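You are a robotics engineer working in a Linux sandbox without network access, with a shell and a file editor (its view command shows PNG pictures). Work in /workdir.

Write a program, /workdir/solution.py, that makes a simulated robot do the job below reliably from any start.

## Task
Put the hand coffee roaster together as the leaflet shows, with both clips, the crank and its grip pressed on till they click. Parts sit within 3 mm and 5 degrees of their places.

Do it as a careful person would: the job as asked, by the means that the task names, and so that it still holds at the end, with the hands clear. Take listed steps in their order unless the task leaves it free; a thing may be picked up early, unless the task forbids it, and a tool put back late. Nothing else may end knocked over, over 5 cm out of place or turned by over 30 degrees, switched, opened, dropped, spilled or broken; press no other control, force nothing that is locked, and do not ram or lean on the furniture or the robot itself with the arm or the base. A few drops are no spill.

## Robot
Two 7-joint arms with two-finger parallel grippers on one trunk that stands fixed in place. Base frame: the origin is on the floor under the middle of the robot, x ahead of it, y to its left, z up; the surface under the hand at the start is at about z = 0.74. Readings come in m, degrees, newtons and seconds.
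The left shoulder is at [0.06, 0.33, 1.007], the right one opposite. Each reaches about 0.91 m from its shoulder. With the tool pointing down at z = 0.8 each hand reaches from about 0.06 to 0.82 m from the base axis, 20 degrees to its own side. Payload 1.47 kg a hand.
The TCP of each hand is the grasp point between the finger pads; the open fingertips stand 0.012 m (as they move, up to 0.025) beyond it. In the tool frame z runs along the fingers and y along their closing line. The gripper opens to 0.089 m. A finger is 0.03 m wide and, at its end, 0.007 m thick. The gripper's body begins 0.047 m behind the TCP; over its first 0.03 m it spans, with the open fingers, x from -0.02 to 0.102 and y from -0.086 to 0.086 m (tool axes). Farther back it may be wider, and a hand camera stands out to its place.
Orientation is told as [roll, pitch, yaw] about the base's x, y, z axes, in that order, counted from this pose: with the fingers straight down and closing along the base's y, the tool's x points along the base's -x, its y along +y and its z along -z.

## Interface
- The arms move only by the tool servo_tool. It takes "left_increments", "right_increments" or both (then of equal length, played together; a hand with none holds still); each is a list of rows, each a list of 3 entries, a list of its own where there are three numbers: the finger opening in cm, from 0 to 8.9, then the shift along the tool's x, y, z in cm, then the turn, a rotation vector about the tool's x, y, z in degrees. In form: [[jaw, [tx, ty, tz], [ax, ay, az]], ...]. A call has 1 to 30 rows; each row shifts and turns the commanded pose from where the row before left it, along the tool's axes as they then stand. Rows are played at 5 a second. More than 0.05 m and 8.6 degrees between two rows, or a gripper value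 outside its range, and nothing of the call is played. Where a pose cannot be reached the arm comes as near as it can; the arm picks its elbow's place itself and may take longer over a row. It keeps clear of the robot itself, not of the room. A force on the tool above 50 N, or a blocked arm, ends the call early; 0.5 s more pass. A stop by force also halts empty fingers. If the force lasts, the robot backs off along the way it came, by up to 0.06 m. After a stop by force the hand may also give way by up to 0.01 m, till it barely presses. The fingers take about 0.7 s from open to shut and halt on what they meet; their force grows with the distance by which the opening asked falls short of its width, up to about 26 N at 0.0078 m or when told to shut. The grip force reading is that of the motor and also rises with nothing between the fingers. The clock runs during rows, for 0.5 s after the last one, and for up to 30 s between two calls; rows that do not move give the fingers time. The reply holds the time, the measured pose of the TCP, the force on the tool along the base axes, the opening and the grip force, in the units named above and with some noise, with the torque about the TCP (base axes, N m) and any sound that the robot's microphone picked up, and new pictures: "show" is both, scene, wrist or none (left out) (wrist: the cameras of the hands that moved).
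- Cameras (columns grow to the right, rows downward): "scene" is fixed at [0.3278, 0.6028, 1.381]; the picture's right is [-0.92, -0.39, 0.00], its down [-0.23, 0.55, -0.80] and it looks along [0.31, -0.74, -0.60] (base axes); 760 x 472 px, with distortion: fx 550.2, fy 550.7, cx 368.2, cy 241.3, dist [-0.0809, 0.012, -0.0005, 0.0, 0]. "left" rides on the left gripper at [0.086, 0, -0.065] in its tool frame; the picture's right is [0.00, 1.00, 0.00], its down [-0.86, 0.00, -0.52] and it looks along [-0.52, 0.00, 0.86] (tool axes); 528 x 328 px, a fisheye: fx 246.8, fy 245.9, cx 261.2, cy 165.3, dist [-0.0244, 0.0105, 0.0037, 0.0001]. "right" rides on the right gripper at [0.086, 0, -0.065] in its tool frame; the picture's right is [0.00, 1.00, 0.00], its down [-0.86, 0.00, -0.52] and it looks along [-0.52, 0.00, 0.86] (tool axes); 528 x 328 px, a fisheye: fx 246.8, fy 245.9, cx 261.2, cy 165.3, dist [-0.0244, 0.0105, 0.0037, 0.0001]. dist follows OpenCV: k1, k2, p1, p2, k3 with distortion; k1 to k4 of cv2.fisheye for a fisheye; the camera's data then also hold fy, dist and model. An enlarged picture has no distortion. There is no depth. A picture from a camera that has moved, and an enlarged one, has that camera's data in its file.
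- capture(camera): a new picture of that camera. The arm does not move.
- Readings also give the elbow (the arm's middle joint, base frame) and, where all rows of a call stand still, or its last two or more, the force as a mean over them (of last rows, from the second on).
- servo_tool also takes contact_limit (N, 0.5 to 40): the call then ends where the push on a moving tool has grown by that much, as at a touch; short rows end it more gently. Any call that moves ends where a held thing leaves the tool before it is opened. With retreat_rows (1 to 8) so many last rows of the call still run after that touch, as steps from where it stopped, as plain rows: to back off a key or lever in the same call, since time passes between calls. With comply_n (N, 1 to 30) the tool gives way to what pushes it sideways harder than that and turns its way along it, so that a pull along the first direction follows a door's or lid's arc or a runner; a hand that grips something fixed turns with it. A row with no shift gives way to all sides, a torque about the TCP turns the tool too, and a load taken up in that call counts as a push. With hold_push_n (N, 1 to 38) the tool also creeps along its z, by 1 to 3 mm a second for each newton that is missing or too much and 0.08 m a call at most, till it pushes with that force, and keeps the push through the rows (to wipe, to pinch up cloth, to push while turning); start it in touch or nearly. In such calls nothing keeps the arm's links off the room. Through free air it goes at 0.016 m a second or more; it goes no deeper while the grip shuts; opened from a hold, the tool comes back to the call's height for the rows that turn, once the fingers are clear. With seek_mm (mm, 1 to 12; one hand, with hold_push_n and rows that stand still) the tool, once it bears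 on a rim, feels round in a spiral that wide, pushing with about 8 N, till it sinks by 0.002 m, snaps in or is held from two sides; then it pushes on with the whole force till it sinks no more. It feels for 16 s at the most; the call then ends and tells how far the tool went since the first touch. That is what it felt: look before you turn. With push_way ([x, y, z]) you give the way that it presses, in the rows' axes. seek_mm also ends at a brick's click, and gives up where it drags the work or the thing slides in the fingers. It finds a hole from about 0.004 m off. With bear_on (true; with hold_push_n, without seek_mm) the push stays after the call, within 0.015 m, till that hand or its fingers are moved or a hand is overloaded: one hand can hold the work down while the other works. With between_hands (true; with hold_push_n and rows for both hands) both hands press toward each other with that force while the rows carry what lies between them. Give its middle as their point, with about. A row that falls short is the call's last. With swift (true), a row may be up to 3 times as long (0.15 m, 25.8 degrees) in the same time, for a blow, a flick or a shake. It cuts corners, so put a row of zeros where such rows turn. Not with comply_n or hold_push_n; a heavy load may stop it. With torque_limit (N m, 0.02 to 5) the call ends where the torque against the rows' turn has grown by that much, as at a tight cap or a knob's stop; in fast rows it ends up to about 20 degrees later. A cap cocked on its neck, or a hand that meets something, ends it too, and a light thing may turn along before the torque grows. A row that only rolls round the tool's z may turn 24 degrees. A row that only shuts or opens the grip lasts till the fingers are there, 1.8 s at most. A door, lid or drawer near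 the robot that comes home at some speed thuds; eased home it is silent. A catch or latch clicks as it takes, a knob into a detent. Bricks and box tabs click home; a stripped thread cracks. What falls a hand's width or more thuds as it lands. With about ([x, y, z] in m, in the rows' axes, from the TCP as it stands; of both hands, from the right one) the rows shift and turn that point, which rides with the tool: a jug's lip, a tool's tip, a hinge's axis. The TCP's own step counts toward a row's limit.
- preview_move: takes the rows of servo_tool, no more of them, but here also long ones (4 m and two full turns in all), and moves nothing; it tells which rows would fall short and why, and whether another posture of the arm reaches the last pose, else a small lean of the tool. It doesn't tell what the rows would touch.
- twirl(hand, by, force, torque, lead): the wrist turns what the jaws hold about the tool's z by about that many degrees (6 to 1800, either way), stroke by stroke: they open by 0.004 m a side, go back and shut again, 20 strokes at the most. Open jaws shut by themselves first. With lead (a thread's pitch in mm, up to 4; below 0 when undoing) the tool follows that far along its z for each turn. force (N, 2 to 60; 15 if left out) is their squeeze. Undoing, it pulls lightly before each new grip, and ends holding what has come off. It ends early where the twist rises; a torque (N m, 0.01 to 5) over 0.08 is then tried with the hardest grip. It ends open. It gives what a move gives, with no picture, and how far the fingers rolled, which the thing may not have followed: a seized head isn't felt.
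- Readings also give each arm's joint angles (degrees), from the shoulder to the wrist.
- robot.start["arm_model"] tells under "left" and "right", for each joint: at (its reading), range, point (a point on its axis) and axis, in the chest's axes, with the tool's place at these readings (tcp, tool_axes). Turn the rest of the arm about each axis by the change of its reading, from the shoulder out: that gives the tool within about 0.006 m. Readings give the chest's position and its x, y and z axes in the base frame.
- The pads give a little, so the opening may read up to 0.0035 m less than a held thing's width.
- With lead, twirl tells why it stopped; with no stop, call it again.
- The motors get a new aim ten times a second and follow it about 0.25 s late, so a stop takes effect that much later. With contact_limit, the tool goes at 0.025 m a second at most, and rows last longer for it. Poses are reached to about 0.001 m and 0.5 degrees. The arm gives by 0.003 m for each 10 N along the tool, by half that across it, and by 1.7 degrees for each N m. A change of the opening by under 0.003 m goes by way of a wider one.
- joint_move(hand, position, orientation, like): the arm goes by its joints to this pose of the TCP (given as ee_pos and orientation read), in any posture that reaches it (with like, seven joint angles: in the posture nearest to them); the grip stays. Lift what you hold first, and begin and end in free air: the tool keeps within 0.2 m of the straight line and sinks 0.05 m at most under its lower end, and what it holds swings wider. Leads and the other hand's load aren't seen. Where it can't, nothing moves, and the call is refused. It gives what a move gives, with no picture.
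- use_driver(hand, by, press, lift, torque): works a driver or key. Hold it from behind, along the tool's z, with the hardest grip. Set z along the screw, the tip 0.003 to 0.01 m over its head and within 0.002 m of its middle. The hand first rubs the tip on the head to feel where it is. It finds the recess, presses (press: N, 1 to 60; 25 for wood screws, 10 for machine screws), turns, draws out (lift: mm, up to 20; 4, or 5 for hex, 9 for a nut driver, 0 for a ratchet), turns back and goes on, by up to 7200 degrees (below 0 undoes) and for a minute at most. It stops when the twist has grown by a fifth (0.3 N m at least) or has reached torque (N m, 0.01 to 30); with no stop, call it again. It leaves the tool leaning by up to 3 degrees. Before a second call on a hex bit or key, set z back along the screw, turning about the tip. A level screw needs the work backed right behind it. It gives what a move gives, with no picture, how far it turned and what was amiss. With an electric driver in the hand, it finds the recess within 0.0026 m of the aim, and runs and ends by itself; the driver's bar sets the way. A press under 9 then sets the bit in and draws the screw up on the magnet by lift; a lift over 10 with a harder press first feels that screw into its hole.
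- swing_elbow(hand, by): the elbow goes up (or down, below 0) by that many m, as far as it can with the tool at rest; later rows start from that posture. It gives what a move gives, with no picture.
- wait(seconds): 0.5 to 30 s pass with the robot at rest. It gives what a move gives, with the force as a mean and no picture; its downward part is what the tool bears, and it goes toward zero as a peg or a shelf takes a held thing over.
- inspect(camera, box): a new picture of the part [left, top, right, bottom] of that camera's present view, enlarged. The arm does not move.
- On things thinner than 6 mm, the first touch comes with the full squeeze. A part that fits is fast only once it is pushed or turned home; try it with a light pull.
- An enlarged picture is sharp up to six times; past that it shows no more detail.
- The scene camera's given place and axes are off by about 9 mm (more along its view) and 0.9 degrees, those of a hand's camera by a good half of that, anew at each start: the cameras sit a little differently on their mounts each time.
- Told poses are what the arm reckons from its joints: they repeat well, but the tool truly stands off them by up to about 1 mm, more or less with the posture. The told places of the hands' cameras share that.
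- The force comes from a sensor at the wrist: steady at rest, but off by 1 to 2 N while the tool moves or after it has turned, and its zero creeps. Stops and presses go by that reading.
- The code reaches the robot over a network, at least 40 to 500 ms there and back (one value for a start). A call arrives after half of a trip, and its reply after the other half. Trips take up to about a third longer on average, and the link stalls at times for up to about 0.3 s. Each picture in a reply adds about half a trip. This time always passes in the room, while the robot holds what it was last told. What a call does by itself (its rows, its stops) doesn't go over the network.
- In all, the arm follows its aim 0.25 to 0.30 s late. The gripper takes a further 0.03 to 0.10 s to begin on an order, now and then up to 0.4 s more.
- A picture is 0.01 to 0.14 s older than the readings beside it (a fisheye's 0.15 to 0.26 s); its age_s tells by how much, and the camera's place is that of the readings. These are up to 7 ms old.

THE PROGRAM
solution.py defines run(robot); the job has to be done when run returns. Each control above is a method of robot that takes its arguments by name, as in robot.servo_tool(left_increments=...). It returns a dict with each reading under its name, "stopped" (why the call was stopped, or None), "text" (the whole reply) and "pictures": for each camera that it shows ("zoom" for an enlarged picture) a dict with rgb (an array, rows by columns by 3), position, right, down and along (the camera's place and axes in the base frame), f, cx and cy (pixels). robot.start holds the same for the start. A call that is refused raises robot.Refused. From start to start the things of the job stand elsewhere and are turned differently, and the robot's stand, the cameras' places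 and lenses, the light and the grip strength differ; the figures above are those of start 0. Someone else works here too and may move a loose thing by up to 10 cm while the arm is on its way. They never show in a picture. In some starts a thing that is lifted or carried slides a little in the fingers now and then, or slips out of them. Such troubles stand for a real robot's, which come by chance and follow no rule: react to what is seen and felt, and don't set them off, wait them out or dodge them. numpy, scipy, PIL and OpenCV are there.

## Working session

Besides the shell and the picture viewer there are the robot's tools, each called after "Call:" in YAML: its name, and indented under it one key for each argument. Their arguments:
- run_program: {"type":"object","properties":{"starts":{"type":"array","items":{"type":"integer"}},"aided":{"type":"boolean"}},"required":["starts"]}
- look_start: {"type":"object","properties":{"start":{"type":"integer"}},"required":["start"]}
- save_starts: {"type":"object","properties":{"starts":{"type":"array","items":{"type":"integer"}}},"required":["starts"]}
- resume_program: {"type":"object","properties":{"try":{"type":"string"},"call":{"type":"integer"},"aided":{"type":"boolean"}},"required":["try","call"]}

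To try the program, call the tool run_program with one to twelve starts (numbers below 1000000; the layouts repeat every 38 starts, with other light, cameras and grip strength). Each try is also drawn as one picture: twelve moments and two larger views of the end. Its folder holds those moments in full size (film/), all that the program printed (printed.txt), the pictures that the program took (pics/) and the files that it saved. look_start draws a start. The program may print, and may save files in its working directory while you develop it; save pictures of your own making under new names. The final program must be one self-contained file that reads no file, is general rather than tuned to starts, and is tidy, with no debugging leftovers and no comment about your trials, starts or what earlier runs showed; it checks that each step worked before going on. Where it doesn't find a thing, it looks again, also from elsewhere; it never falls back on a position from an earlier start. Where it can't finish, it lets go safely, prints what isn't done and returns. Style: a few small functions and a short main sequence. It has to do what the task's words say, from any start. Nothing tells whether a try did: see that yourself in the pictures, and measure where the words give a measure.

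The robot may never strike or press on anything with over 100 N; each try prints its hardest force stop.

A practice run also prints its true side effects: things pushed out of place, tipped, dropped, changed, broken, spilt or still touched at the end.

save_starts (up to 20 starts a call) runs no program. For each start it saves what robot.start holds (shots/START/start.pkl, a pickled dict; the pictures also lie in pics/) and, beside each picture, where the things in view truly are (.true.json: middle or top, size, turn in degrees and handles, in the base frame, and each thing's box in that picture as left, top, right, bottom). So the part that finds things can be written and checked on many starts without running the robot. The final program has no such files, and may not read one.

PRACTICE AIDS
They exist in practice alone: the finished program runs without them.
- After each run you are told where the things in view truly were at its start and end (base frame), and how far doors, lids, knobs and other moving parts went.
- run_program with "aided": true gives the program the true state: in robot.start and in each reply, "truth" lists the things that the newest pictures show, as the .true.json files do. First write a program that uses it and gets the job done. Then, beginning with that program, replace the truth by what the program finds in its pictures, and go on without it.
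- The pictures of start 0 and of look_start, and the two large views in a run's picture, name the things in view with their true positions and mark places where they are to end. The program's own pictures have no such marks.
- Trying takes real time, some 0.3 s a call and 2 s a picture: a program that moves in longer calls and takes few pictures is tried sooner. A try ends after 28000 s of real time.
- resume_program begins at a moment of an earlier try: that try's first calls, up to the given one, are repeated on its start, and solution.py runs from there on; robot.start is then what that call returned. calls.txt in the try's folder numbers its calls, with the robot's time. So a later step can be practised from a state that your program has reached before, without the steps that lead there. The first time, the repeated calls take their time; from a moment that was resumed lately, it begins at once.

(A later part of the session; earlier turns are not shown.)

Call:
run_program:
  starts: [3,4,7,9,14,15,16,17,18,19,8,5]
  aided: true

```text
start 3: the program ran to its end; ended at 897 s after 471 calls; force stops 0; side effects: none; picture: runs/011_start3/film.png
truly, at the start (base frame, m): iron roaster base middle [0.498, 0.005, 0.754], turned -177.0 degrees; chaff pan middle [0.66, 0.028, 0.751], turned -88.0 degrees; brass burner cup middle [0.374, 0.339, 0.754], turned -169.0 degrees; felt wick pad middle [0.354, 0.211, 0.748], turned -124.0 degrees; black flame ring middle [0.447, 0.146, 0.747], turned 125.0 degrees; snuffer lid middle [0.724, 0.15, 0.751], turned 171.0 degrees; copper wind shield middle [0.623, 0.287, 0.772], turned -98.0 degrees; red drum stand middle [0.698, 0.276, 0.802], turned -98.0 degrees; brass bearing block middle [0.457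, -0.1, 0.748], turned 52.0 degrees; copper wind shield middle [0.661, 0.281, 0.772], turned -98.0 degrees; red drum stand middle [0.736, 0.27, 0.802], turned -98.0 degrees; brass bearing block middle [0.581, 0.09, 0.748], turned -73.0 degrees; pierced steel drum middle [0.711, -0.178, 0.773], turned -175.0 degrees; black keeper clip middle [0.561, -0.211, 0.749], turned -22.0 degrees; black keeper clip middle [0.465, -0.163, 0.749], turned -41.0 degrees; roaster crank middle [0.564, -0.08, 0.753], turned 169.0 degrees
truly, at the end (base frame, m): iron roaster base middle [0.47, 0.02, 0.754], turned -90.0 degrees; chaff pan middle [0.471, 0.019, 0.761], turned -90.0 degrees; brass burner cup middle [0.472, 0.018, 0.768], turned 90.0 degrees; felt wick pad middle [0.472, 0.017, 0.766], turned -137.0 degrees; black flame ring middle [0.473, 0.018, 0.783], turned 134.0 degrees; snuffer lid middle [0.472, 0.017, 0.794], turned 149.0 degrees; copper wind shield middle [0.507, 0.02, 0.776], turned -90.0 degrees; red drum stand middle [0.47, 0.083, 0.806], turned 0.0 degrees; brass bearing block middle [0.47, 0.084, 0.846], turned 180.0 degrees; copper wind shield middle [0.435, 0.02, 0.776], turned 90.0 degrees; red drum stand middle [0.47, -0.043, 0.806], turned 180.0 degrees; brass bearing block middle [0.471, -0.042, 0.846], turned 0.0 degrees; pierced steel drum middle [0.47, 0.014, 0.847], turned 180.0 degrees; black keeper clip middle [0.47, -0.043, 0.863], turned -180.0 degrees; black keeper clip middle [0.47, 0.084, 0.863], turned 0.0 degrees; roaster crank middle [0.47, -0.069, 0.829], turned 76.0 degrees
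the left hand does not get to its place

start 4: the program ran to its end; ended at 1233 s after 541 calls; force stops 0; side effects: none; picture: runs/011_start4/film.png
truly, at the start (base frame, m): iron roaster base middle [0.475, 0.122, 0.754], turned -180.0 degrees; chaff pan middle [0.669, -0.043, 0.751], turned -77.0 degrees; brass burner cup middle [0.765, 0.297, 0.754], turned -111.0 degrees; felt wick pad middle [0.622, 0.179, 0.748], turned 84.0 degrees; black flame ring middle [0.497, 0.276, 0.747], turned -103.0 degrees; snuffer lid middle [0.509, -0.021, 0.751], turned 32.0 degrees; copper wind shield middle [0.688, 0.19, 0.772], turned -90.0 degrees; red drum stand middle [0.764, 0.19, 0.802], turned -90.0 degrees; brass bearing block middle [0.577, 0.012, 0.748], turned -28.0 degrees; copper wind shield middle [0.726, 0.19, 0.772], turned -90.0 degrees; red drum stand middle [0.802, 0.19, 0.802], turned -90.0 degrees; brass bearing block middle [0.524, -0.204, 0.748], turned 174.0 degrees; pierced steel drum middle [0.746, -0.213, 0.773], turned -149.0 degrees; black keeper clip middle [0.779, 0.049, 0.749], turned 140.0 degrees; black keeper clip middle [0.644, -0.152, 0.749], turned 67.0 degrees; roaster crank middle [0.503, 0.039, 0.753], turned -13.0 degrees
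truly, at the end (base frame, m): iron roaster base middle [0.421, -0.07, 0.754], turned -90.0 degrees; chaff pan middle [0.42, -0.07, 0.761], turned -90.0 degrees; brass burner cup middle [0.42, -0.07, 0.768], turned -105.0 degrees; felt wick pad middle [0.419, -0.07, 0.766], turned 42.0 degrees; black flame ring middle [0.419, -0.07, 0.783], turned -150.0 degrees; snuffer lid middle [0.419, -0.07, 0.794], turned 15.0 degrees; copper wind shield middle [0.456, -0.07, 0.776], turned -90.0 degrees; red drum stand middle [0.421, -0.008, 0.806], turned 180.0 degrees; brass bearing block middle [0.422, -0.132, 0.846], turned 0.0 degrees; copper wind shield middle [0.724, 0.187, 0.772], turned -90.0 degrees; red drum stand middle [0.421, -0.133, 0.806], turned 180.0 degrees; brass bearing block middle [0.42, -0.006, 0.846], turned 180.0 degrees; pierced steel drum middle [0.421, -0.076, 0.847], turned -179.0 degrees; black keeper clip middle [0.779, 0.049, 0.749], turned 140.0 degrees; black keeper clip middle [0.421, -0.006, 0.863], turned 179.0 degrees; roaster crank middle [0.422, -0.159, 0.829], turned 176.0 degrees
the burner cup has slipped out of the fingers
the wind shield has slipped out of the fingers
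the wind shield stops 16 mm short of its seat
the wind shield stops 17 mm short of its seat
SKIP wind shield the wind shield is not in its place
no way to take the clip to its seat
no way to take the clip to its seat
no way to take the clip to its seat
SKIP clip the clip is not in its place

start 7: the program ran to its end; ended at 997 s after 520 calls; force stops 0; side effects: none; picture: runs/011_start7/film.png
truly, at the start (base frame, m): iron roaster base middle [0.489, 0.001, 0.754], turned 15.0 degrees; chaff pan middle [0.752, -0.012, 0.751], turned -84.0 degrees; brass burner cup middle [0.319, 0.174, 0.754], turned 165.0 degrees; felt wick pad middle [0.61, 0.154, 0.748], turned 14.0 degrees; black flame ring middle [0.625, -0.021, 0.747], turned -54.0 degrees; snuffer lid middle [0.616, 0.066, 0.751], turned -136.0 degrees; copper wind shield middle [0.685, 0.216, 0.772], turned -87.0 degrees; red drum stand middle [0.761, 0.22, 0.802], turned -87.0 degrees; brass bearing block middle [0.516, 0.121, 0.748], turned 12.0 degrees; copper wind shield middle [0.723, 0.218, 0.772], turned -87.0 degrees; red drum stand middle [0.799, 0.222, 0.802], turned -87.0 degrees; brass bearing block middle [0.539, -0.144, 0.748], turned -137.0 degrees; pierced steel drum middle [0.786, -0.174, 0.773], turned 180.0 degrees; black keeper clip middle [0.607, -0.093, 0.749], turned -176.0 degrees; black keeper clip middle [0.669, -0.189, 0.749], turned -65.0 degrees; roaster crank middle [0.466, -0.153, 0.753], turned 6.0 degrees
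truly, at the end (base frame, m): iron roaster base middle [0.46, -0.009, 0.754], turned -100.0 degrees; chaff pan middle [0.461, -0.009, 0.761], turned -100.0 degrees; brass burner cup middle [0.462, -0.009, 0.768], turned 65.0 degrees; felt wick pad middle [0.462, -0.009, 0.766], turned -7.0 degrees; black flame ring middle [0.463, -0.009, 0.783], turned -26.0 degrees; snuffer lid middle [0.463, -0.009, 0.794], turned -161.0 degrees; copper wind shield middle [0.495, -0.015, 0.776], turned -100.0 degrees; red drum stand middle [0.472, 0.053, 0.806], turned 170.0 degrees; brass bearing block middle [0.472, 0.054, 0.846], turned -10.0 degrees; copper wind shield middle [0.425, -0.002, 0.776], turned -100.0 degrees; red drum stand middle [0.45, -0.07, 0.806], turned 170.0 degrees; brass bearing block middle [0.45, -0.07, 0.846], turned 170.0 degrees; pierced steel drum middle [0.461, -0.015, 0.847], turned 170.0 degrees; black keeper clip middle [0.472, 0.054, 0.863], turned 170.0 degrees; black keeper clip middle [0.45, -0.07, 0.863], turned -11.0 degrees; roaster crank middle [0.446, -0.096, 0.829], turned 83.0 degrees
the fingers hold 0 mm instead of 44 mm
the wind shield stops 18 mm short of its seat

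start 9: the program ran to its end; ended at 843 s after 420 calls; force stops 0; side effects: none; picture: runs/011_start9/film.png
truly, at the start (base frame, m): iron roaster base middle [0.538, 0.038, 0.754], turned -80.0 degrees; chaff pan middle [0.668, 0.049, 0.751], turned 87.0 degrees; brass burner cup middle [0.337, -0.038, 0.754], turned 108.0 degrees; felt wick pad middle [0.549, 0.261, 0.748], turned 64.0 degrees; black flame ring middle [0.537, 0.171, 0.747], turned 64.0 degrees; snuffer lid middle [0.741, 0.017, 0.751], turned 133.0 degrees; copper wind shield middle [0.616, 0.254, 0.772], turned -107.0 degrees; red drum stand middle [0.689, 0.232, 0.802], turned -107.0 degrees; brass bearing block middle [0.523, -0.1, 0.748], turned 68.0 degrees; copper wind shield middle [0.653, 0.243, 0.772], turned -107.0 degrees; red drum stand middle [0.725, 0.22, 0.802], turned -107.0 degrees; brass bearing block middle [0.433, 0.07, 0.748], turned 6.0 degrees; pierced steel drum middle [0.718, -0.104, 0.773], turned -176.0 degrees; black keeper clip middle [0.611, -0.13, 0.749], turned -15.0 degrees; black keeper clip middle [0.392, -0.071, 0.749], turned 81.0 degrees; roaster crank middle [0.392, -0.152, 0.753], turned 10.0 degrees
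truly, at the end (base frame, m): iron roaster base middle [0.538, 0.038, 0.754], turned -80.0 degrees; chaff pan middle [0.539, 0.038, 0.761], turned 100.0 degrees; brass burner cup middle [0.54, 0.037, 0.768], turned 100.0 degrees; felt wick pad middle [0.54, 0.038, 0.766], turned 38.0 degrees; black flame ring middle [0.54, 0.037, 0.783], turned 54.0 degrees; snuffer lid middle [0.541, 0.037, 0.794], turned 71.0 degrees; copper wind shield middle [0.572, 0.045, 0.776], turned 100.0 degrees; red drum stand middle [0.527, 0.1, 0.806], turned -170.0 degrees; brass bearing block middle [0.549, -0.022, 0.846], turned -170.0 degrees; copper wind shield middle [0.503, 0.033, 0.776], turned -80.0 degrees; red drum stand middle [0.548, -0.023, 0.806], turned 10.0 degrees; brass bearing block middle [0.528, 0.101, 0.846], turned 10.0 degrees; pierced steel drum middle [0.54, 0.033, 0.847], turned -171.0 degrees; black keeper clip middle [0.548, -0.023, 0.863], turned 9.0 degrees; black keeper clip middle [0.527, 0.102, 0.863], turned -170.0 degrees; roaster crank middle [0.553, -0.049, 0.829], turned -174.0 degrees
the grip is not where it was
SKIP grip grip lost

start 14: the program ran to its end; ended at 970 s after 584 calls; force stops 0; side effects: none; picture: runs/011_start14/film.png
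truly, at the start (base frame, m): iron roaster base middle [0.548, -0.015, 0.754], turned -95.0 degrees; chaff pan middle [0.626, -0.271, 0.751], turned 99.0 degrees; brass burner cup middle [0.385, 0.098, 0.754], turned 56.0 degrees; felt wick pad middle [0.651, 0.031, 0.748], turned -101.0 degrees; black flame ring middle [0.448, -0.106, 0.747], turned 3.0 degrees; snuffer lid middle [0.488, 0.147, 0.751], turned 42.0 degrees; copper wind shield middle [0.578, 0.184, 0.772], turned -102.0 degrees; red drum stand middle [0.652, 0.168, 0.802], turned -102.0 degrees; brass bearing block middle [0.4, -0.007, 0.748], turned 70.0 degrees; copper wind shield middle [0.615, 0.176, 0.772], turned -102.0 degrees; red drum stand middle [0.689, 0.16, 0.802], turned -102.0 degrees; brass bearing block middle [0.381, -0.226, 0.748], turned 14.0 degrees; pierced steel drum middle [0.733, -0.242, 0.773], turned -179.0 degrees; black keeper clip middle [0.426, -0.186, 0.749], turned -177.0 degrees; black keeper clip middle [0.491, -0.19, 0.749], turned -112.0 degrees; roaster crank middle [0.679, -0.115, 0.753], turned 177.0 degrees
truly, at the end (base frame, m): iron roaster base middle [0.548, -0.015, 0.754], turned -95.0 degrees; chaff pan middle [0.622, -0.271, 0.751], turned 99.0 degrees; brass burner cup middle [0.552, -0.014, 0.764], turned 54.0 degrees; felt wick pad middle [0.553, -0.013, 0.762], turned -109.0 degrees; black flame ring middle [0.553, -0.014, 0.779], turned 11.0 degrees; snuffer lid middle [0.553, -0.014, 0.79], turned 24.0 degrees; copper wind shield middle [0.584, -0.018, 0.776], turned -95.0 degrees; red drum stand middle [0.559, 0.047, 0.814], turned 175.0 degrees; brass bearing block middle [0.4, -0.007, 0.748], turned 70.0 degrees; copper wind shield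 middle [0.513, -0.012, 0.776], turned -95.0 degrees; red drum stand middle [0.543, -0.077, 0.806], turned 175.0 degrees; brass bearing block middle [0.383, -0.227, 0.748], turned 13.0 degrees; pierced steel drum middle [0.733, -0.242, 0.773], turned -179.0 degrees; black keeper clip middle [0.426, -0.186, 0.749], turned -177.0 degrees; black keeper clip middle [0.491, -0.19, 0.749], turned -112.0 degrees; roaster crank middle [0.679, -0.115, 0.753], turned 177.0 degrees
the chaff pan stops 4 mm short of its seat
the chaff pan stops 17 mm short of its seat
the chaff pan stops 13 mm short of its seat
SKIP chaff pan the chaff pan is not in its place
the burner cup is not where it was
the wind shield stops 17 mm short of its seat
the bearing block stops 17 mm short of its seat
the bearing block stops 41 mm short of its seat
the bearing block stops 38 mm short of its seat
SKIP bearing block the bearing block is not in its place
Not done: the bearing block is not in its place

start 15: the program ran to its end; ended at 1185 s after 556 calls; force stops 0; side effects: none; picture: runs/011_start15/film.png
truly, at the start (base frame, m): iron roaster base middle [0.544, -0.221, 0.754], turned -93.0 degrees; chaff pan middle [0.597, -0.054, 0.751], turned -84.0 degrees; brass burner cup middle [0.495, 0.162, 0.754], turned 130.0 degrees; felt wick pad middle [0.706, -0.123, 0.748], turned 55.0 degrees; black flame ring middle [0.363, 0.015, 0.747], turned -7.0 degrees; snuffer lid middle [0.515, 0.082, 0.751], turned -102.0 degrees; copper wind shield middle [0.625, 0.101, 0.772], turned -85.0 degrees; red drum stand middle [0.701, 0.107, 0.802], turned -85.0 degrees; brass bearing block middle [0.648, -0.256, 0.748], turned 175.0 degrees; copper wind shield middle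 [0.663, 0.104, 0.772], turned -85.0 degrees; red drum stand middle [0.739, 0.11, 0.802], turned -85.0 degrees; brass bearing block middle [0.414, -0.209, 0.748], turned -74.0 degrees; pierced steel drum middle [0.739, -0.293, 0.773], turned 177.0 degrees; black keeper clip middle [0.596, -0.35, 0.749], turned -96.0 degrees; black keeper clip middle [0.657, -0.189, 0.749], turned -172.0 degrees; roaster crank middle [0.447, -0.308, 0.753], turned -31.0 degrees
truly, at the end (base frame, m): iron roaster base middle [0.439, -0.031, 0.754], turned -100.0 degrees; chaff pan middle [0.438, -0.031, 0.761], turned -100.0 degrees; brass burner cup middle [0.438, -0.031, 0.768], turned 50.0 degrees; black flame ring middle [0.438, -0.032, 0.783], turned -8.0 degrees; snuffer lid middle [0.438, -0.032, 0.794], turned -114.0 degrees; copper wind shield middle [0.474, -0.036, 0.776], turned -100.0 degrees; red drum stand middle [0.45, 0.031, 0.806], turned 170.0 degrees; brass bearing block middle [0.429, -0.092, 0.846], turned 170.0 degrees; copper wind shield middle [0.664, 0.103, 0.772], turned -86.0 degrees; red drum stand middle [0.429, -0.092, 0.806], turned 170.0 degrees; brass bearing block middle [0.45, 0.032, 0.846], turned -10.0 degrees; pierced steel drum middle [0.439, -0.037, 0.847], turned 170.0 degrees; black keeper clip middle [0.45, 0.032, 0.863], turned -10.0 degrees; black keeper clip middle [0.429, -0.093, 0.863], turned 170.0 degrees; roaster crank middle [0.425, -0.118, 0.829], turned 164.0 degrees; wooden crank grip middle [0.423, -0.13, 0.809], turned -10.0 degrees
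the wind shield stops 4 mm short of its seat
the wind shield stops 13 mm short of its seat
the wind shield stops 20 mm short of its seat
SKIP wind shield the wind shield is not in its place

start 16: the program ran to its end; ended at 963 s after 537 calls; force stops 0; side effects: none; picture: runs/011_start16/film.png
truly, at the start (base frame, m): iron roaster base middle [0.495, -0.022, 0.754], turned -78.0 degrees; chaff pan middle [0.663, -0.055, 0.751], turned -161.0 degrees; brass burner cup middle [0.624, 0.102, 0.754], turned 101.0 degrees; felt wick pad middle [0.469, 0.114, 0.748], turned -35.0 degrees; black flame ring middle [0.382, 0.242, 0.747], turned -71.0 degrees; snuffer lid middle [0.498, 0.178, 0.751], turned 160.0 degrees; copper wind shield middle [0.619, 0.201, 0.772], turned -79.0 degrees; red drum stand middle [0.693, 0.215, 0.802], turned -79.0 degrees; brass bearing block middle [0.606, -0.248, 0.748], turned 170.0 degrees; copper wind shield middle [0.656, 0.208, 0.772], turned -79.0 degrees; red drum stand middle [0.73, 0.223, 0.802], turned -79.0 degrees; brass bearing block middle [0.372, -0.067, 0.748], turned 92.0 degrees; pierced steel drum middle [0.73, -0.235, 0.773], turned 158.0 degrees; black keeper clip middle [0.735, 0.078, 0.749], turned 166.0 degrees; black keeper clip middle [0.431, -0.2, 0.749], turned -172.0 degrees; roaster crank middle [0.761, -0.065, 0.753], turned -79.0 degrees
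truly, at the end (base frame, m): iron roaster base middle [0.495, -0.022, 0.754], turned -78.0 degrees; chaff pan middle [0.496, -0.023, 0.761], turned -78.0 degrees; brass burner cup middle [0.497, -0.022, 0.768], turned 27.0 degrees; felt wick pad middle [0.496, -0.022, 0.766], turned -50.0 degrees; black flame ring middle [0.497, -0.022, 0.783], turned -92.0 degrees; snuffer lid middle [0.498, -0.022, 0.794], turned 133.0 degrees; copper wind shield middle [0.529, -0.015, 0.776], turned 102.0 degrees; red drum stand middle [0.483, 0.039, 0.806], turned 12.0 degrees; brass bearing block middle [0.508, -0.082, 0.846], turned -168.0 degrees; copper wind shield middle [0.46, -0.029, 0.776], turned -78.0 degrees; red drum stand middle [0.508, -0.083, 0.806], turned -168.0 degrees; brass bearing block middle [0.483, 0.041, 0.846], turned -168.0 degrees; pierced steel drum middle [0.497, -0.027, 0.847], turned -168.0 degrees; black keeper clip middle [0.508, -0.083, 0.863], turned -168.0 degrees; black keeper clip middle [0.482, 0.04, 0.863], turned -168.0 degrees; roaster crank middle [0.514, -0.108, 0.829], turned -172.0 degrees
the stand stops 15 mm short of its seat

start 17: the program ran to its end; ended at 345 s after 181 calls; force stops 0; side effects: dr stand0 is still touched; picture: runs/011_start17/film.png
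truly, at the start (base frame, m): iron roaster base middle [0.593, -0.148, 0.754], turned 87.0 degrees; chaff pan middle [0.718, -0.085, 0.751], turned -80.0 degrees; brass burner cup middle [0.49, 0.095, 0.754], turned -40.0 degrees; felt wick pad middle [0.647, 0.189, 0.748], turned -110.0 degrees; black flame ring middle [0.405, -0.026, 0.747], turned -2.0 degrees; snuffer lid middle [0.565, 0.127, 0.751], turned -143.0 degrees; copper wind shield middle [0.638, 0.09, 0.772], turned -90.0 degrees; red drum stand middle [0.714, 0.09, 0.802], turned -90.0 degrees; brass bearing block middle [0.497, -0.223, 0.748], turned -82.0 degrees; copper wind shield middle [0.676, 0.09, 0.772], turned -90.0 degrees; red drum stand middle [0.752, 0.09, 0.802], turned -90.0 degrees; brass bearing block middle [0.707, -0.179, 0.748], turned 128.0 degrees; pierced steel drum middle [0.715, -0.333, 0.773], turned -176.0 degrees; black keeper clip middle [0.447, -0.139, 0.749], turned 13.0 degrees; black keeper clip middle [0.587, 0.036, 0.749], turned 74.0 degrees; roaster crank middle [0.547, -0.303, 0.753], turned -72.0 degrees
truly, at the end (base frame, m): iron roaster base middle [0.485, -0.021, 0.754], turned -96.0 degrees; chaff pan middle [0.485, -0.022, 0.761], turned -96.0 degrees; brass burner cup middle [0.484, -0.022, 0.768], turned -127.0 degrees; felt wick pad middle [0.484, -0.022, 0.766], turned -139.0 degrees; black flame ring middle [0.485, -0.021, 0.783], turned 9.0 degrees; snuffer lid middle [0.485, -0.022, 0.794], turned -157.0 degrees; copper wind shield middle [0.6, 0.103, 0.772], turned -74.0 degrees; red drum stand middle [0.706, 0.112, 0.879], turned -93.0 degrees; brass bearing block middle [0.497, -0.223, 0.748], turned -82.0 degrees; copper wind shield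 middle [0.633, 0.112, 0.772], turned -74.0 degrees; red drum stand middle [0.712, 0.149, 0.808], turned -72.0 degrees; brass bearing block middle [0.707, -0.179, 0.748], turned 128.0 degrees; pierced steel drum middle [0.715, -0.333, 0.773], turned -176.0 degrees; black keeper clip middle [0.447, -0.139, 0.749], turned 13.0 degrees; black keeper clip middle [0.549, 0.042, 0.749], turned 93.0 degrees; roaster crank middle [0.547, -0.303, 0.753], turned -72.0 degrees
the stand is not in the fingers as it was
SKIP stand the left hand does not get to its place
Not done: the left hand does not get to its place

start 18: the program ran to its end; ended at 1070 s after 527 calls; force stops 0; side effects: none; picture: runs/011_start18/film.png
truly, at the start (base frame, m): iron roaster base middle [0.605, 0.043, 0.754], turned -88.0 degrees; chaff pan middle [0.723, 0.1, 0.751], turned 104.0 degrees; brass burner cup middle [0.55, 0.262, 0.754], turned 124.0 degrees; felt wick pad middle [0.488, 0.16, 0.748], turned -75.0 degrees; black flame ring middle [0.553, -0.109, 0.747], turned 87.0 degrees; snuffer lid middle [0.681, -0.083, 0.751], turned -102.0 degrees; copper wind shield middle [0.675, 0.269, 0.772], turned -102.0 degrees; red drum stand middle [0.75, 0.253, 0.802], turned -102.0 degrees; brass bearing block middle [0.504, 0.005, 0.748], turned 73.0 degrees; copper wind shield middle [0.712, 0.261, 0.772], turned -102.0 degrees; red drum stand middle [0.787, 0.246, 0.802], turned -102.0 degrees; brass bearing block middle [0.459, -0.031, 0.748], turned -65.0 degrees; pierced steel drum middle [0.78, -0.11, 0.773], turned 178.0 degrees; black keeper clip middle [0.508, 0.072, 0.749], turned -11.0 degrees; black keeper clip middle [0.66, -0.199, 0.749],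 turned 53.0 degrees; roaster crank middle [0.605, -0.131, 0.753], turned -84.0 degrees
truly, at the end (base frame, m): iron roaster base middle [0.605, 0.043, 0.754], turned -88.0 degrees; chaff pan middle [0.604, 0.043, 0.761], turned 92.0 degrees; brass burner cup middle [0.604, 0.042, 0.768], turned 34.0 degrees; felt wick pad middle [0.605, 0.042, 0.766], turned -90.0 degrees; black flame ring middle [0.605, 0.042, 0.783], turned 92.0 degrees; snuffer lid middle [0.604, 0.042, 0.794], turned -86.0 degrees; copper wind shield middle [0.641, 0.044, 0.776], turned 92.0 degrees; red drum stand middle [0.603, 0.105, 0.806], turned -178.0 degrees; brass bearing block middle [0.608, -0.019, 0.846], turned -177.0 degrees; copper wind shield middle [0.711, 0.26, 0.772], turned -102.0 degrees; red drum stand middle [0.607, -0.019, 0.806], turned -178.0 degrees; brass bearing block middle [0.604, 0.105, 0.846], turned 2.0 degrees; pierced steel drum middle [0.606, 0.036, 0.847], turned -178.0 degrees; black keeper clip middle [0.508, 0.072, 0.749], turned -11.0 degrees; black keeper clip middle [0.607, -0.019, 0.863], turned -178.0 degrees; roaster crank middle [0.609, -0.047, 0.829], turned 174.0 degrees
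the wind shield stops 5 mm short of its seat
the wind shield stops 4 mm short of its seat
the wind shield stops 3 mm short of its seat
SKIP wind shield the wind shield is not in its place
no way to take the clip to its seat
no way to take the clip to its seat
no way to take the clip to its seat
SKIP clip the clip is not in its place
no way to take the grip to its seat
SKIP grip grip lost

start 19: the program ran to its end; ended at 869 s after 454 calls; force stops 0; side effects: none; picture: runs/011_start19/film.png
truly, at the start (base frame, m): iron roaster base middle [0.544, -0.075, 0.754], turned -78.0 degrees; chaff pan middle [0.696, -0.031, 0.751], turned 22.0 degrees; brass burner cup middle [0.55, -0.212, 0.754], turned -6.0 degrees; felt wick pad middle [0.417, -0.025, 0.748], turned 152.0 degrees; black flame ring middle [0.427, -0.134, 0.747], turned 54.0 degrees; snuffer lid middle [0.356, 0.046, 0.751], turned -21.0 degrees; copper wind shield middle [0.546, 0.149, 0.772], turned -124.0 degrees; red drum stand middle [0.61, 0.107, 0.802], turned -124.0 degrees; brass bearing block middle [0.565, -0.337, 0.748], turned -7.0 degrees; copper wind shield middle [0.578, 0.128, 0.772], turned -124.0 degrees; red drum stand middle [0.641, 0.086, 0.802], turned -124.0 degrees; brass bearing block middle [0.415, -0.076, 0.748], turned 178.0 degrees; pierced steel drum middle [0.738, -0.273, 0.773], turned 178.0 degrees; black keeper clip middle [0.718, -0.143, 0.749], turned -78.0 degrees; black keeper clip middle [0.436, -0.225, 0.749], turned -15.0 degrees; roaster crank middle [0.653, -0.316, 0.753], turned 25.0 degrees
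truly, at the end (base frame, m): iron roaster base middle [0.544, -0.075, 0.754], turned -78.0 degrees; chaff pan middle [0.546, -0.076, 0.761], turned 102.0 degrees; brass burner cup middle [0.547, -0.076, 0.768], turned -78.0 degrees; felt wick pad middle [0.547, -0.076, 0.766], turned 132.0 degrees; black flame ring middle [0.547, -0.076, 0.783], turned 55.0 degrees; snuffer lid middle [0.547, -0.076, 0.794], turned -50.0 degrees; copper wind shield middle [0.579, -0.068, 0.776], turned -78.0 degrees; red drum stand middle [0.532, -0.014, 0.806], turned -168.0 degrees; brass bearing block middle [0.557, -0.136, 0.846], turned 12.0 degrees; copper wind shield middle [0.51, -0.083, 0.776], turned -78.0 degrees; red drum stand middle [0.557, -0.136, 0.806], turned -168.0 degrees; brass bearing block middle [0.532, -0.013, 0.846], turned -168.0 degrees; pierced steel drum middle [0.545, -0.081, 0.847], turned -168.0 degrees; black keeper clip middle [0.557, -0.136, 0.863], turned 12.0 degrees; black keeper clip middle [0.532, -0.013, 0.863], turned 12.0 degrees; roaster crank middle [0.562, -0.162, 0.829], turned -171.0 degrees
the fingers hold 0 mm instead of 16 mm

start 8: the program ran to its end; ended at 1070 s after 512 calls; force stops 0; side effects: none; picture: runs/011_start8/film.png
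truly, at the start (base frame, m): iron roaster base middle [0.568, -0.036, 0.754], turned -78.0 degrees; chaff pan middle [0.706, 0.038, 0.751], turned 28.0 degrees; brass burner cup middle [0.528, 0.146, 0.754], turned -123.0 degrees; felt wick pad middle [0.316, 0.108, 0.748], turned 13.0 degrees; black flame ring middle [0.389, 0.306, 0.747], turned 111.0 degrees; snuffer lid middle [0.381, 0.002, 0.751], turned -176.0 degrees; copper wind shield middle [0.597, 0.165, 0.772], turned -90.0 degrees; red drum stand middle [0.673, 0.165, 0.802], turned -90.0 degrees; brass bearing block middle [0.321, -0.119, 0.748], turned -164.0 degrees; copper wind shield middle [0.635, 0.165, 0.772], turned -90.0 degrees; red drum stand middle [0.711, 0.165, 0.802], turned -90.0 degrees; brass bearing block middle [0.375, -0.12, 0.748], turned 142.0 degrees; pierced steel drum middle [0.734, -0.188, 0.773], turned 177.0 degrees; black keeper clip middle [0.494, -0.226, 0.749], turned 22.0 degrees; black keeper clip middle [0.445, -0.087, 0.749], turned 93.0 degrees; roaster crank middle [0.516, -0.168, 0.753], turned -49.0 degrees
truly, at the end (base frame, m): iron roaster base middle [0.551, -0.01, 0.754], turned -100.0 degrees; chaff pan middle [0.552, -0.01, 0.761], turned 80.0 degrees; brass burner cup middle [0.552, -0.01, 0.768], turned -99.0 degrees; felt wick pad middle [0.552, -0.01, 0.766], turned -9.0 degrees; black flame ring middle [0.553, -0.011, 0.783], turned 50.0 degrees; snuffer lid middle [0.553, -0.01, 0.794], turned 171.0 degrees; copper wind shield middle [0.586, -0.017, 0.776], turned -100.0 degrees; red drum stand middle [0.561, 0.051, 0.806], turned 170.0 degrees; brass bearing block middle [0.561, 0.051, 0.846], turned -10.0 degrees; copper wind shield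 middle [0.516, -0.004, 0.776], turned -100.0 degrees; red drum stand middle [0.54, -0.071, 0.806], turned -10.0 degrees; brass bearing block middle [0.541, -0.071, 0.846], turned 170.0 degrees; pierced steel drum middle [0.552, -0.002, 0.847], turned -10.0 degrees; black keeper clip middle [0.541, -0.071, 0.863], turned -10.0 degrees; black keeper clip middle [0.561, 0.051, 0.863], turned 170.0 degrees; roaster crank middle [0.626, -0.113, 0.749], turned 126.0 degrees
the fingers hold 0 mm instead of 44 mm
the wind shield stops 12 mm short of its seat
the wind shield stops 17 mm short of its seat
the crank has slipped out of the fingers
SKIP crank lies askew
Not done: lies askew

start 5: the program ran to its end; ended at 848 s after 437 calls; force stops 0; side effects: none; picture: runs/011_start5/film.png
truly, at the start (base frame, m): iron roaster base middle [0.466, 0.103, 0.754], turned 60.0 degrees; chaff pan middle [0.694, 0.044, 0.751], turned 74.0 degrees; brass burner cup middle [0.5, -0.095, 0.754], turned 50.0 degrees; felt wick pad middle [0.669, 0.297, 0.748], turned 3.0 degrees; black flame ring middle [0.544, 0.245, 0.747], turned -115.0 degrees; snuffer lid middle [0.628, 0.243, 0.751], turned 4.0 degrees; copper wind shield middle [0.686, 0.199, 0.772], turned -88.0 degrees; red drum stand middle [0.762, 0.201, 0.802], turned -88.0 degrees; brass bearing block middle [0.44, -0.186, 0.748], turned -158.0 degrees; copper wind shield middle [0.724, 0.2, 0.772], turned -88.0 degrees; red drum stand middle [0.8, 0.202, 0.802], turned -88.0 degrees; brass bearing block middle [0.567, -0.2, 0.748], turned -171.0 degrees; pierced steel drum middle [0.755, -0.144, 0.773], turned -174.0 degrees; black keeper clip middle [0.619, 0.12, 0.749], turned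 65.0 degrees; black keeper clip middle [0.504, -0.026, 0.749], turned 89.0 degrees; roaster crank middle [0.662, -0.103, 0.753], turned -43.0 degrees
truly, at the end (base frame, m): iron roaster base middle [0.42, 0.05, 0.754], turned -100.0 degrees; chaff pan middle [0.421, 0.05, 0.761], turned 80.0 degrees; brass burner cup middle [0.421, 0.05, 0.768], turned 110.0 degrees; felt wick pad middle [0.42, 0.05, 0.766], turned -40.0 degrees; black flame ring middle [0.422, 0.049, 0.783], turned -145.0 degrees; snuffer lid middle [0.422, 0.05, 0.794], turned -23.0 degrees; copper wind shield middle [0.455, 0.044, 0.776], turned -99.0 degrees; red drum stand middle [0.43, 0.111, 0.806], turned 170.0 degrees; brass bearing block middle [0.431, 0.113, 0.846], turned 170.0 degrees; copper wind shield middle [0.385, 0.056, 0.776], turned -99.0 degrees; red drum stand middle [0.41, -0.012, 0.806], turned 170.0 degrees; brass bearing block middle [0.41, -0.011, 0.846], turned 170.0 degrees; pierced steel drum middle [0.42, 0.044, 0.847], turned 170.0 degrees; black keeper clip middle [0.41, -0.012, 0.863], turned -9.0 degrees; black keeper clip middle [0.431, 0.113, 0.863], turned 170.0 degrees; roaster crank middle [0.406, -0.038, 0.829], turned 167.0 degrees
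```

```bash
cd /workdir; for s in 3 4 5 7 8 9 15 16 18 19; do echo -n "$s: "; awk '/=====/{part=$NF} /snap/{match($0,/F \[[^]]*\]/); f=substr($0,RSTART,RLENGTH); gsub(/ +/," ",f); cl=""; if (match($0,/limit.: [0-9.]*/)) cl=substr($0,RSTART+8,RLENGTH-8); match($0,/gap [0-9.]*/); printf "%s cl%s %s %s; ", part, cl, f, substr($0,RSTART,RLENGTH)}' runs/011_start$s/log.txt; echo; done
```

```text
3: 'clip') cl3.5 F [-0.9 1.3 0.7] gap 43.9; 'clip') cl3.5 F [ 0.3 0. -0.5] gap 43.9; 'crank') cl30 F [ -2.9 -14. -0.3] gap 20.0; 'grip') cl30 F [ -5.3 -17.9 5. ] gap 21.6; 
4: 'clip') cl3.5 F [0.3 0.3 0.6] gap 43.9; 'crank') cl30 F [ -2.7 -12.7 2.5] gap 20.1; 'grip') cl F [-0.1 0. -0.4] gap 88.7; 
5: 'clip') cl3.5 F [-0.6 -1. 0.1] gap 44.1; 'clip') cl3.5 F [ 0.7 -0.2 -0.3] gap 44.1; 'crank') cl30 F [ -3.6 -12.3 1.1] gap 19.9; 'grip') cl30 F [ -5.3 -16.3 4.6] gap 22.0; 
7: 'clip') cl3.5 F [ 0. 0. -0.9] gap 44.1; 'clip') cl3.5 F [-0.1 -0.7 0.4] gap 44.1; 'crank') cl30 F [-3.1 -8.9 3.1] gap 19.9; 'grip') cl F [ 0.1 0.1 -0.3] gap 64.0; 
8: 'clip') cl3.5 F [-0.2 0.9 0. ] gap 44.0; 'clip') cl30 F [-4.2 0. 22.1] gap 44.0; 
9: 'clip') cl3.5 F [ 0.4 -0.1 -2. ] gap 44.1; 'clip') cl3.5 F [-0.9 0. -1.3] gap 44.1; 'crank') cl30 F [ -1.5 -12. 1.4] gap 19.9; 
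15: 'clip') cl3.5 F [ 0.1 0.7 -0.2] gap 44.1; 'clip') cl3.5 F [ 0.2 -0.3 -0.3] gap 44.1; 'crank') cl30 F [ -3.8 -12.6 2.4] gap 19.9; 'grip') cl30 F [ -6.6 -15.1 2.9] gap 21.5; 
16: 'clip') cl3.5 F [-0.2 0.2 -0.8] gap 44.0; 'clip') cl3.5 F [0.1 0.2 0.4] gap 44.0; 'crank') cl30 F [ 1.2 -11.5 0.7] gap 19.9; 'grip') cl30 F [ -0.4 -10.3 0. ] gap 22.1; 
18: 'clip') cl15 F [-0.5 0. 0.9] gap 0.0; 'crank') cl30 F [ -2.9 -10.6 0.8] gap 19.9; 
19: 'clip') cl3.5 F [-0.1 1.5 0. ] gap 43.9; 'clip') cl3.5 F [-1.1 1.1 -0.5] gap 43.9; 'crank') cl30 F [ 0.5 -10.7 2.2] gap 20.1; 'grip') cl30 F [ 0.6 -12.5 3.9] gap 21.5; 
```

```bash
cd /workdir && ls && wc -l src/*.py
```

```text
__pycache__
base1.pkl
build.sh
cal1.pkl
dev.py
dev2.py
fing.pkl
fing2.pkl
lg.sh
lib0.py
mk.py
mont.py
o1.pkl
o1.txt
o2.pkl
o2.txt
old
pics
prog.py
runs
shots
solution.py
src
start0
t1.py
t10.py
t11.py
t12.py
t13.py
t14.py
t15.py
t16.py
t17.py
t18.py
t19.py
t2.py
t20.py
t21.py
t22.py
t23.py
t24.py
t25.py
t26.py
t27.py
t28.py
t29.py
t3.py
t30.py
t31.py
t4.py
t5.py
t6.py
t7.py
t8.py
t9.py
v
  235 src/a_geom.py
  115 src/b_parts.py
  157 src/c_view.py
  133 src/d_find.py
  205 src/e_hand.py
   80 src/f_plan.py
  400 src/g_steps.py
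   14 src/h_main.py
  252 src/z_dev.py
 1591 total
```

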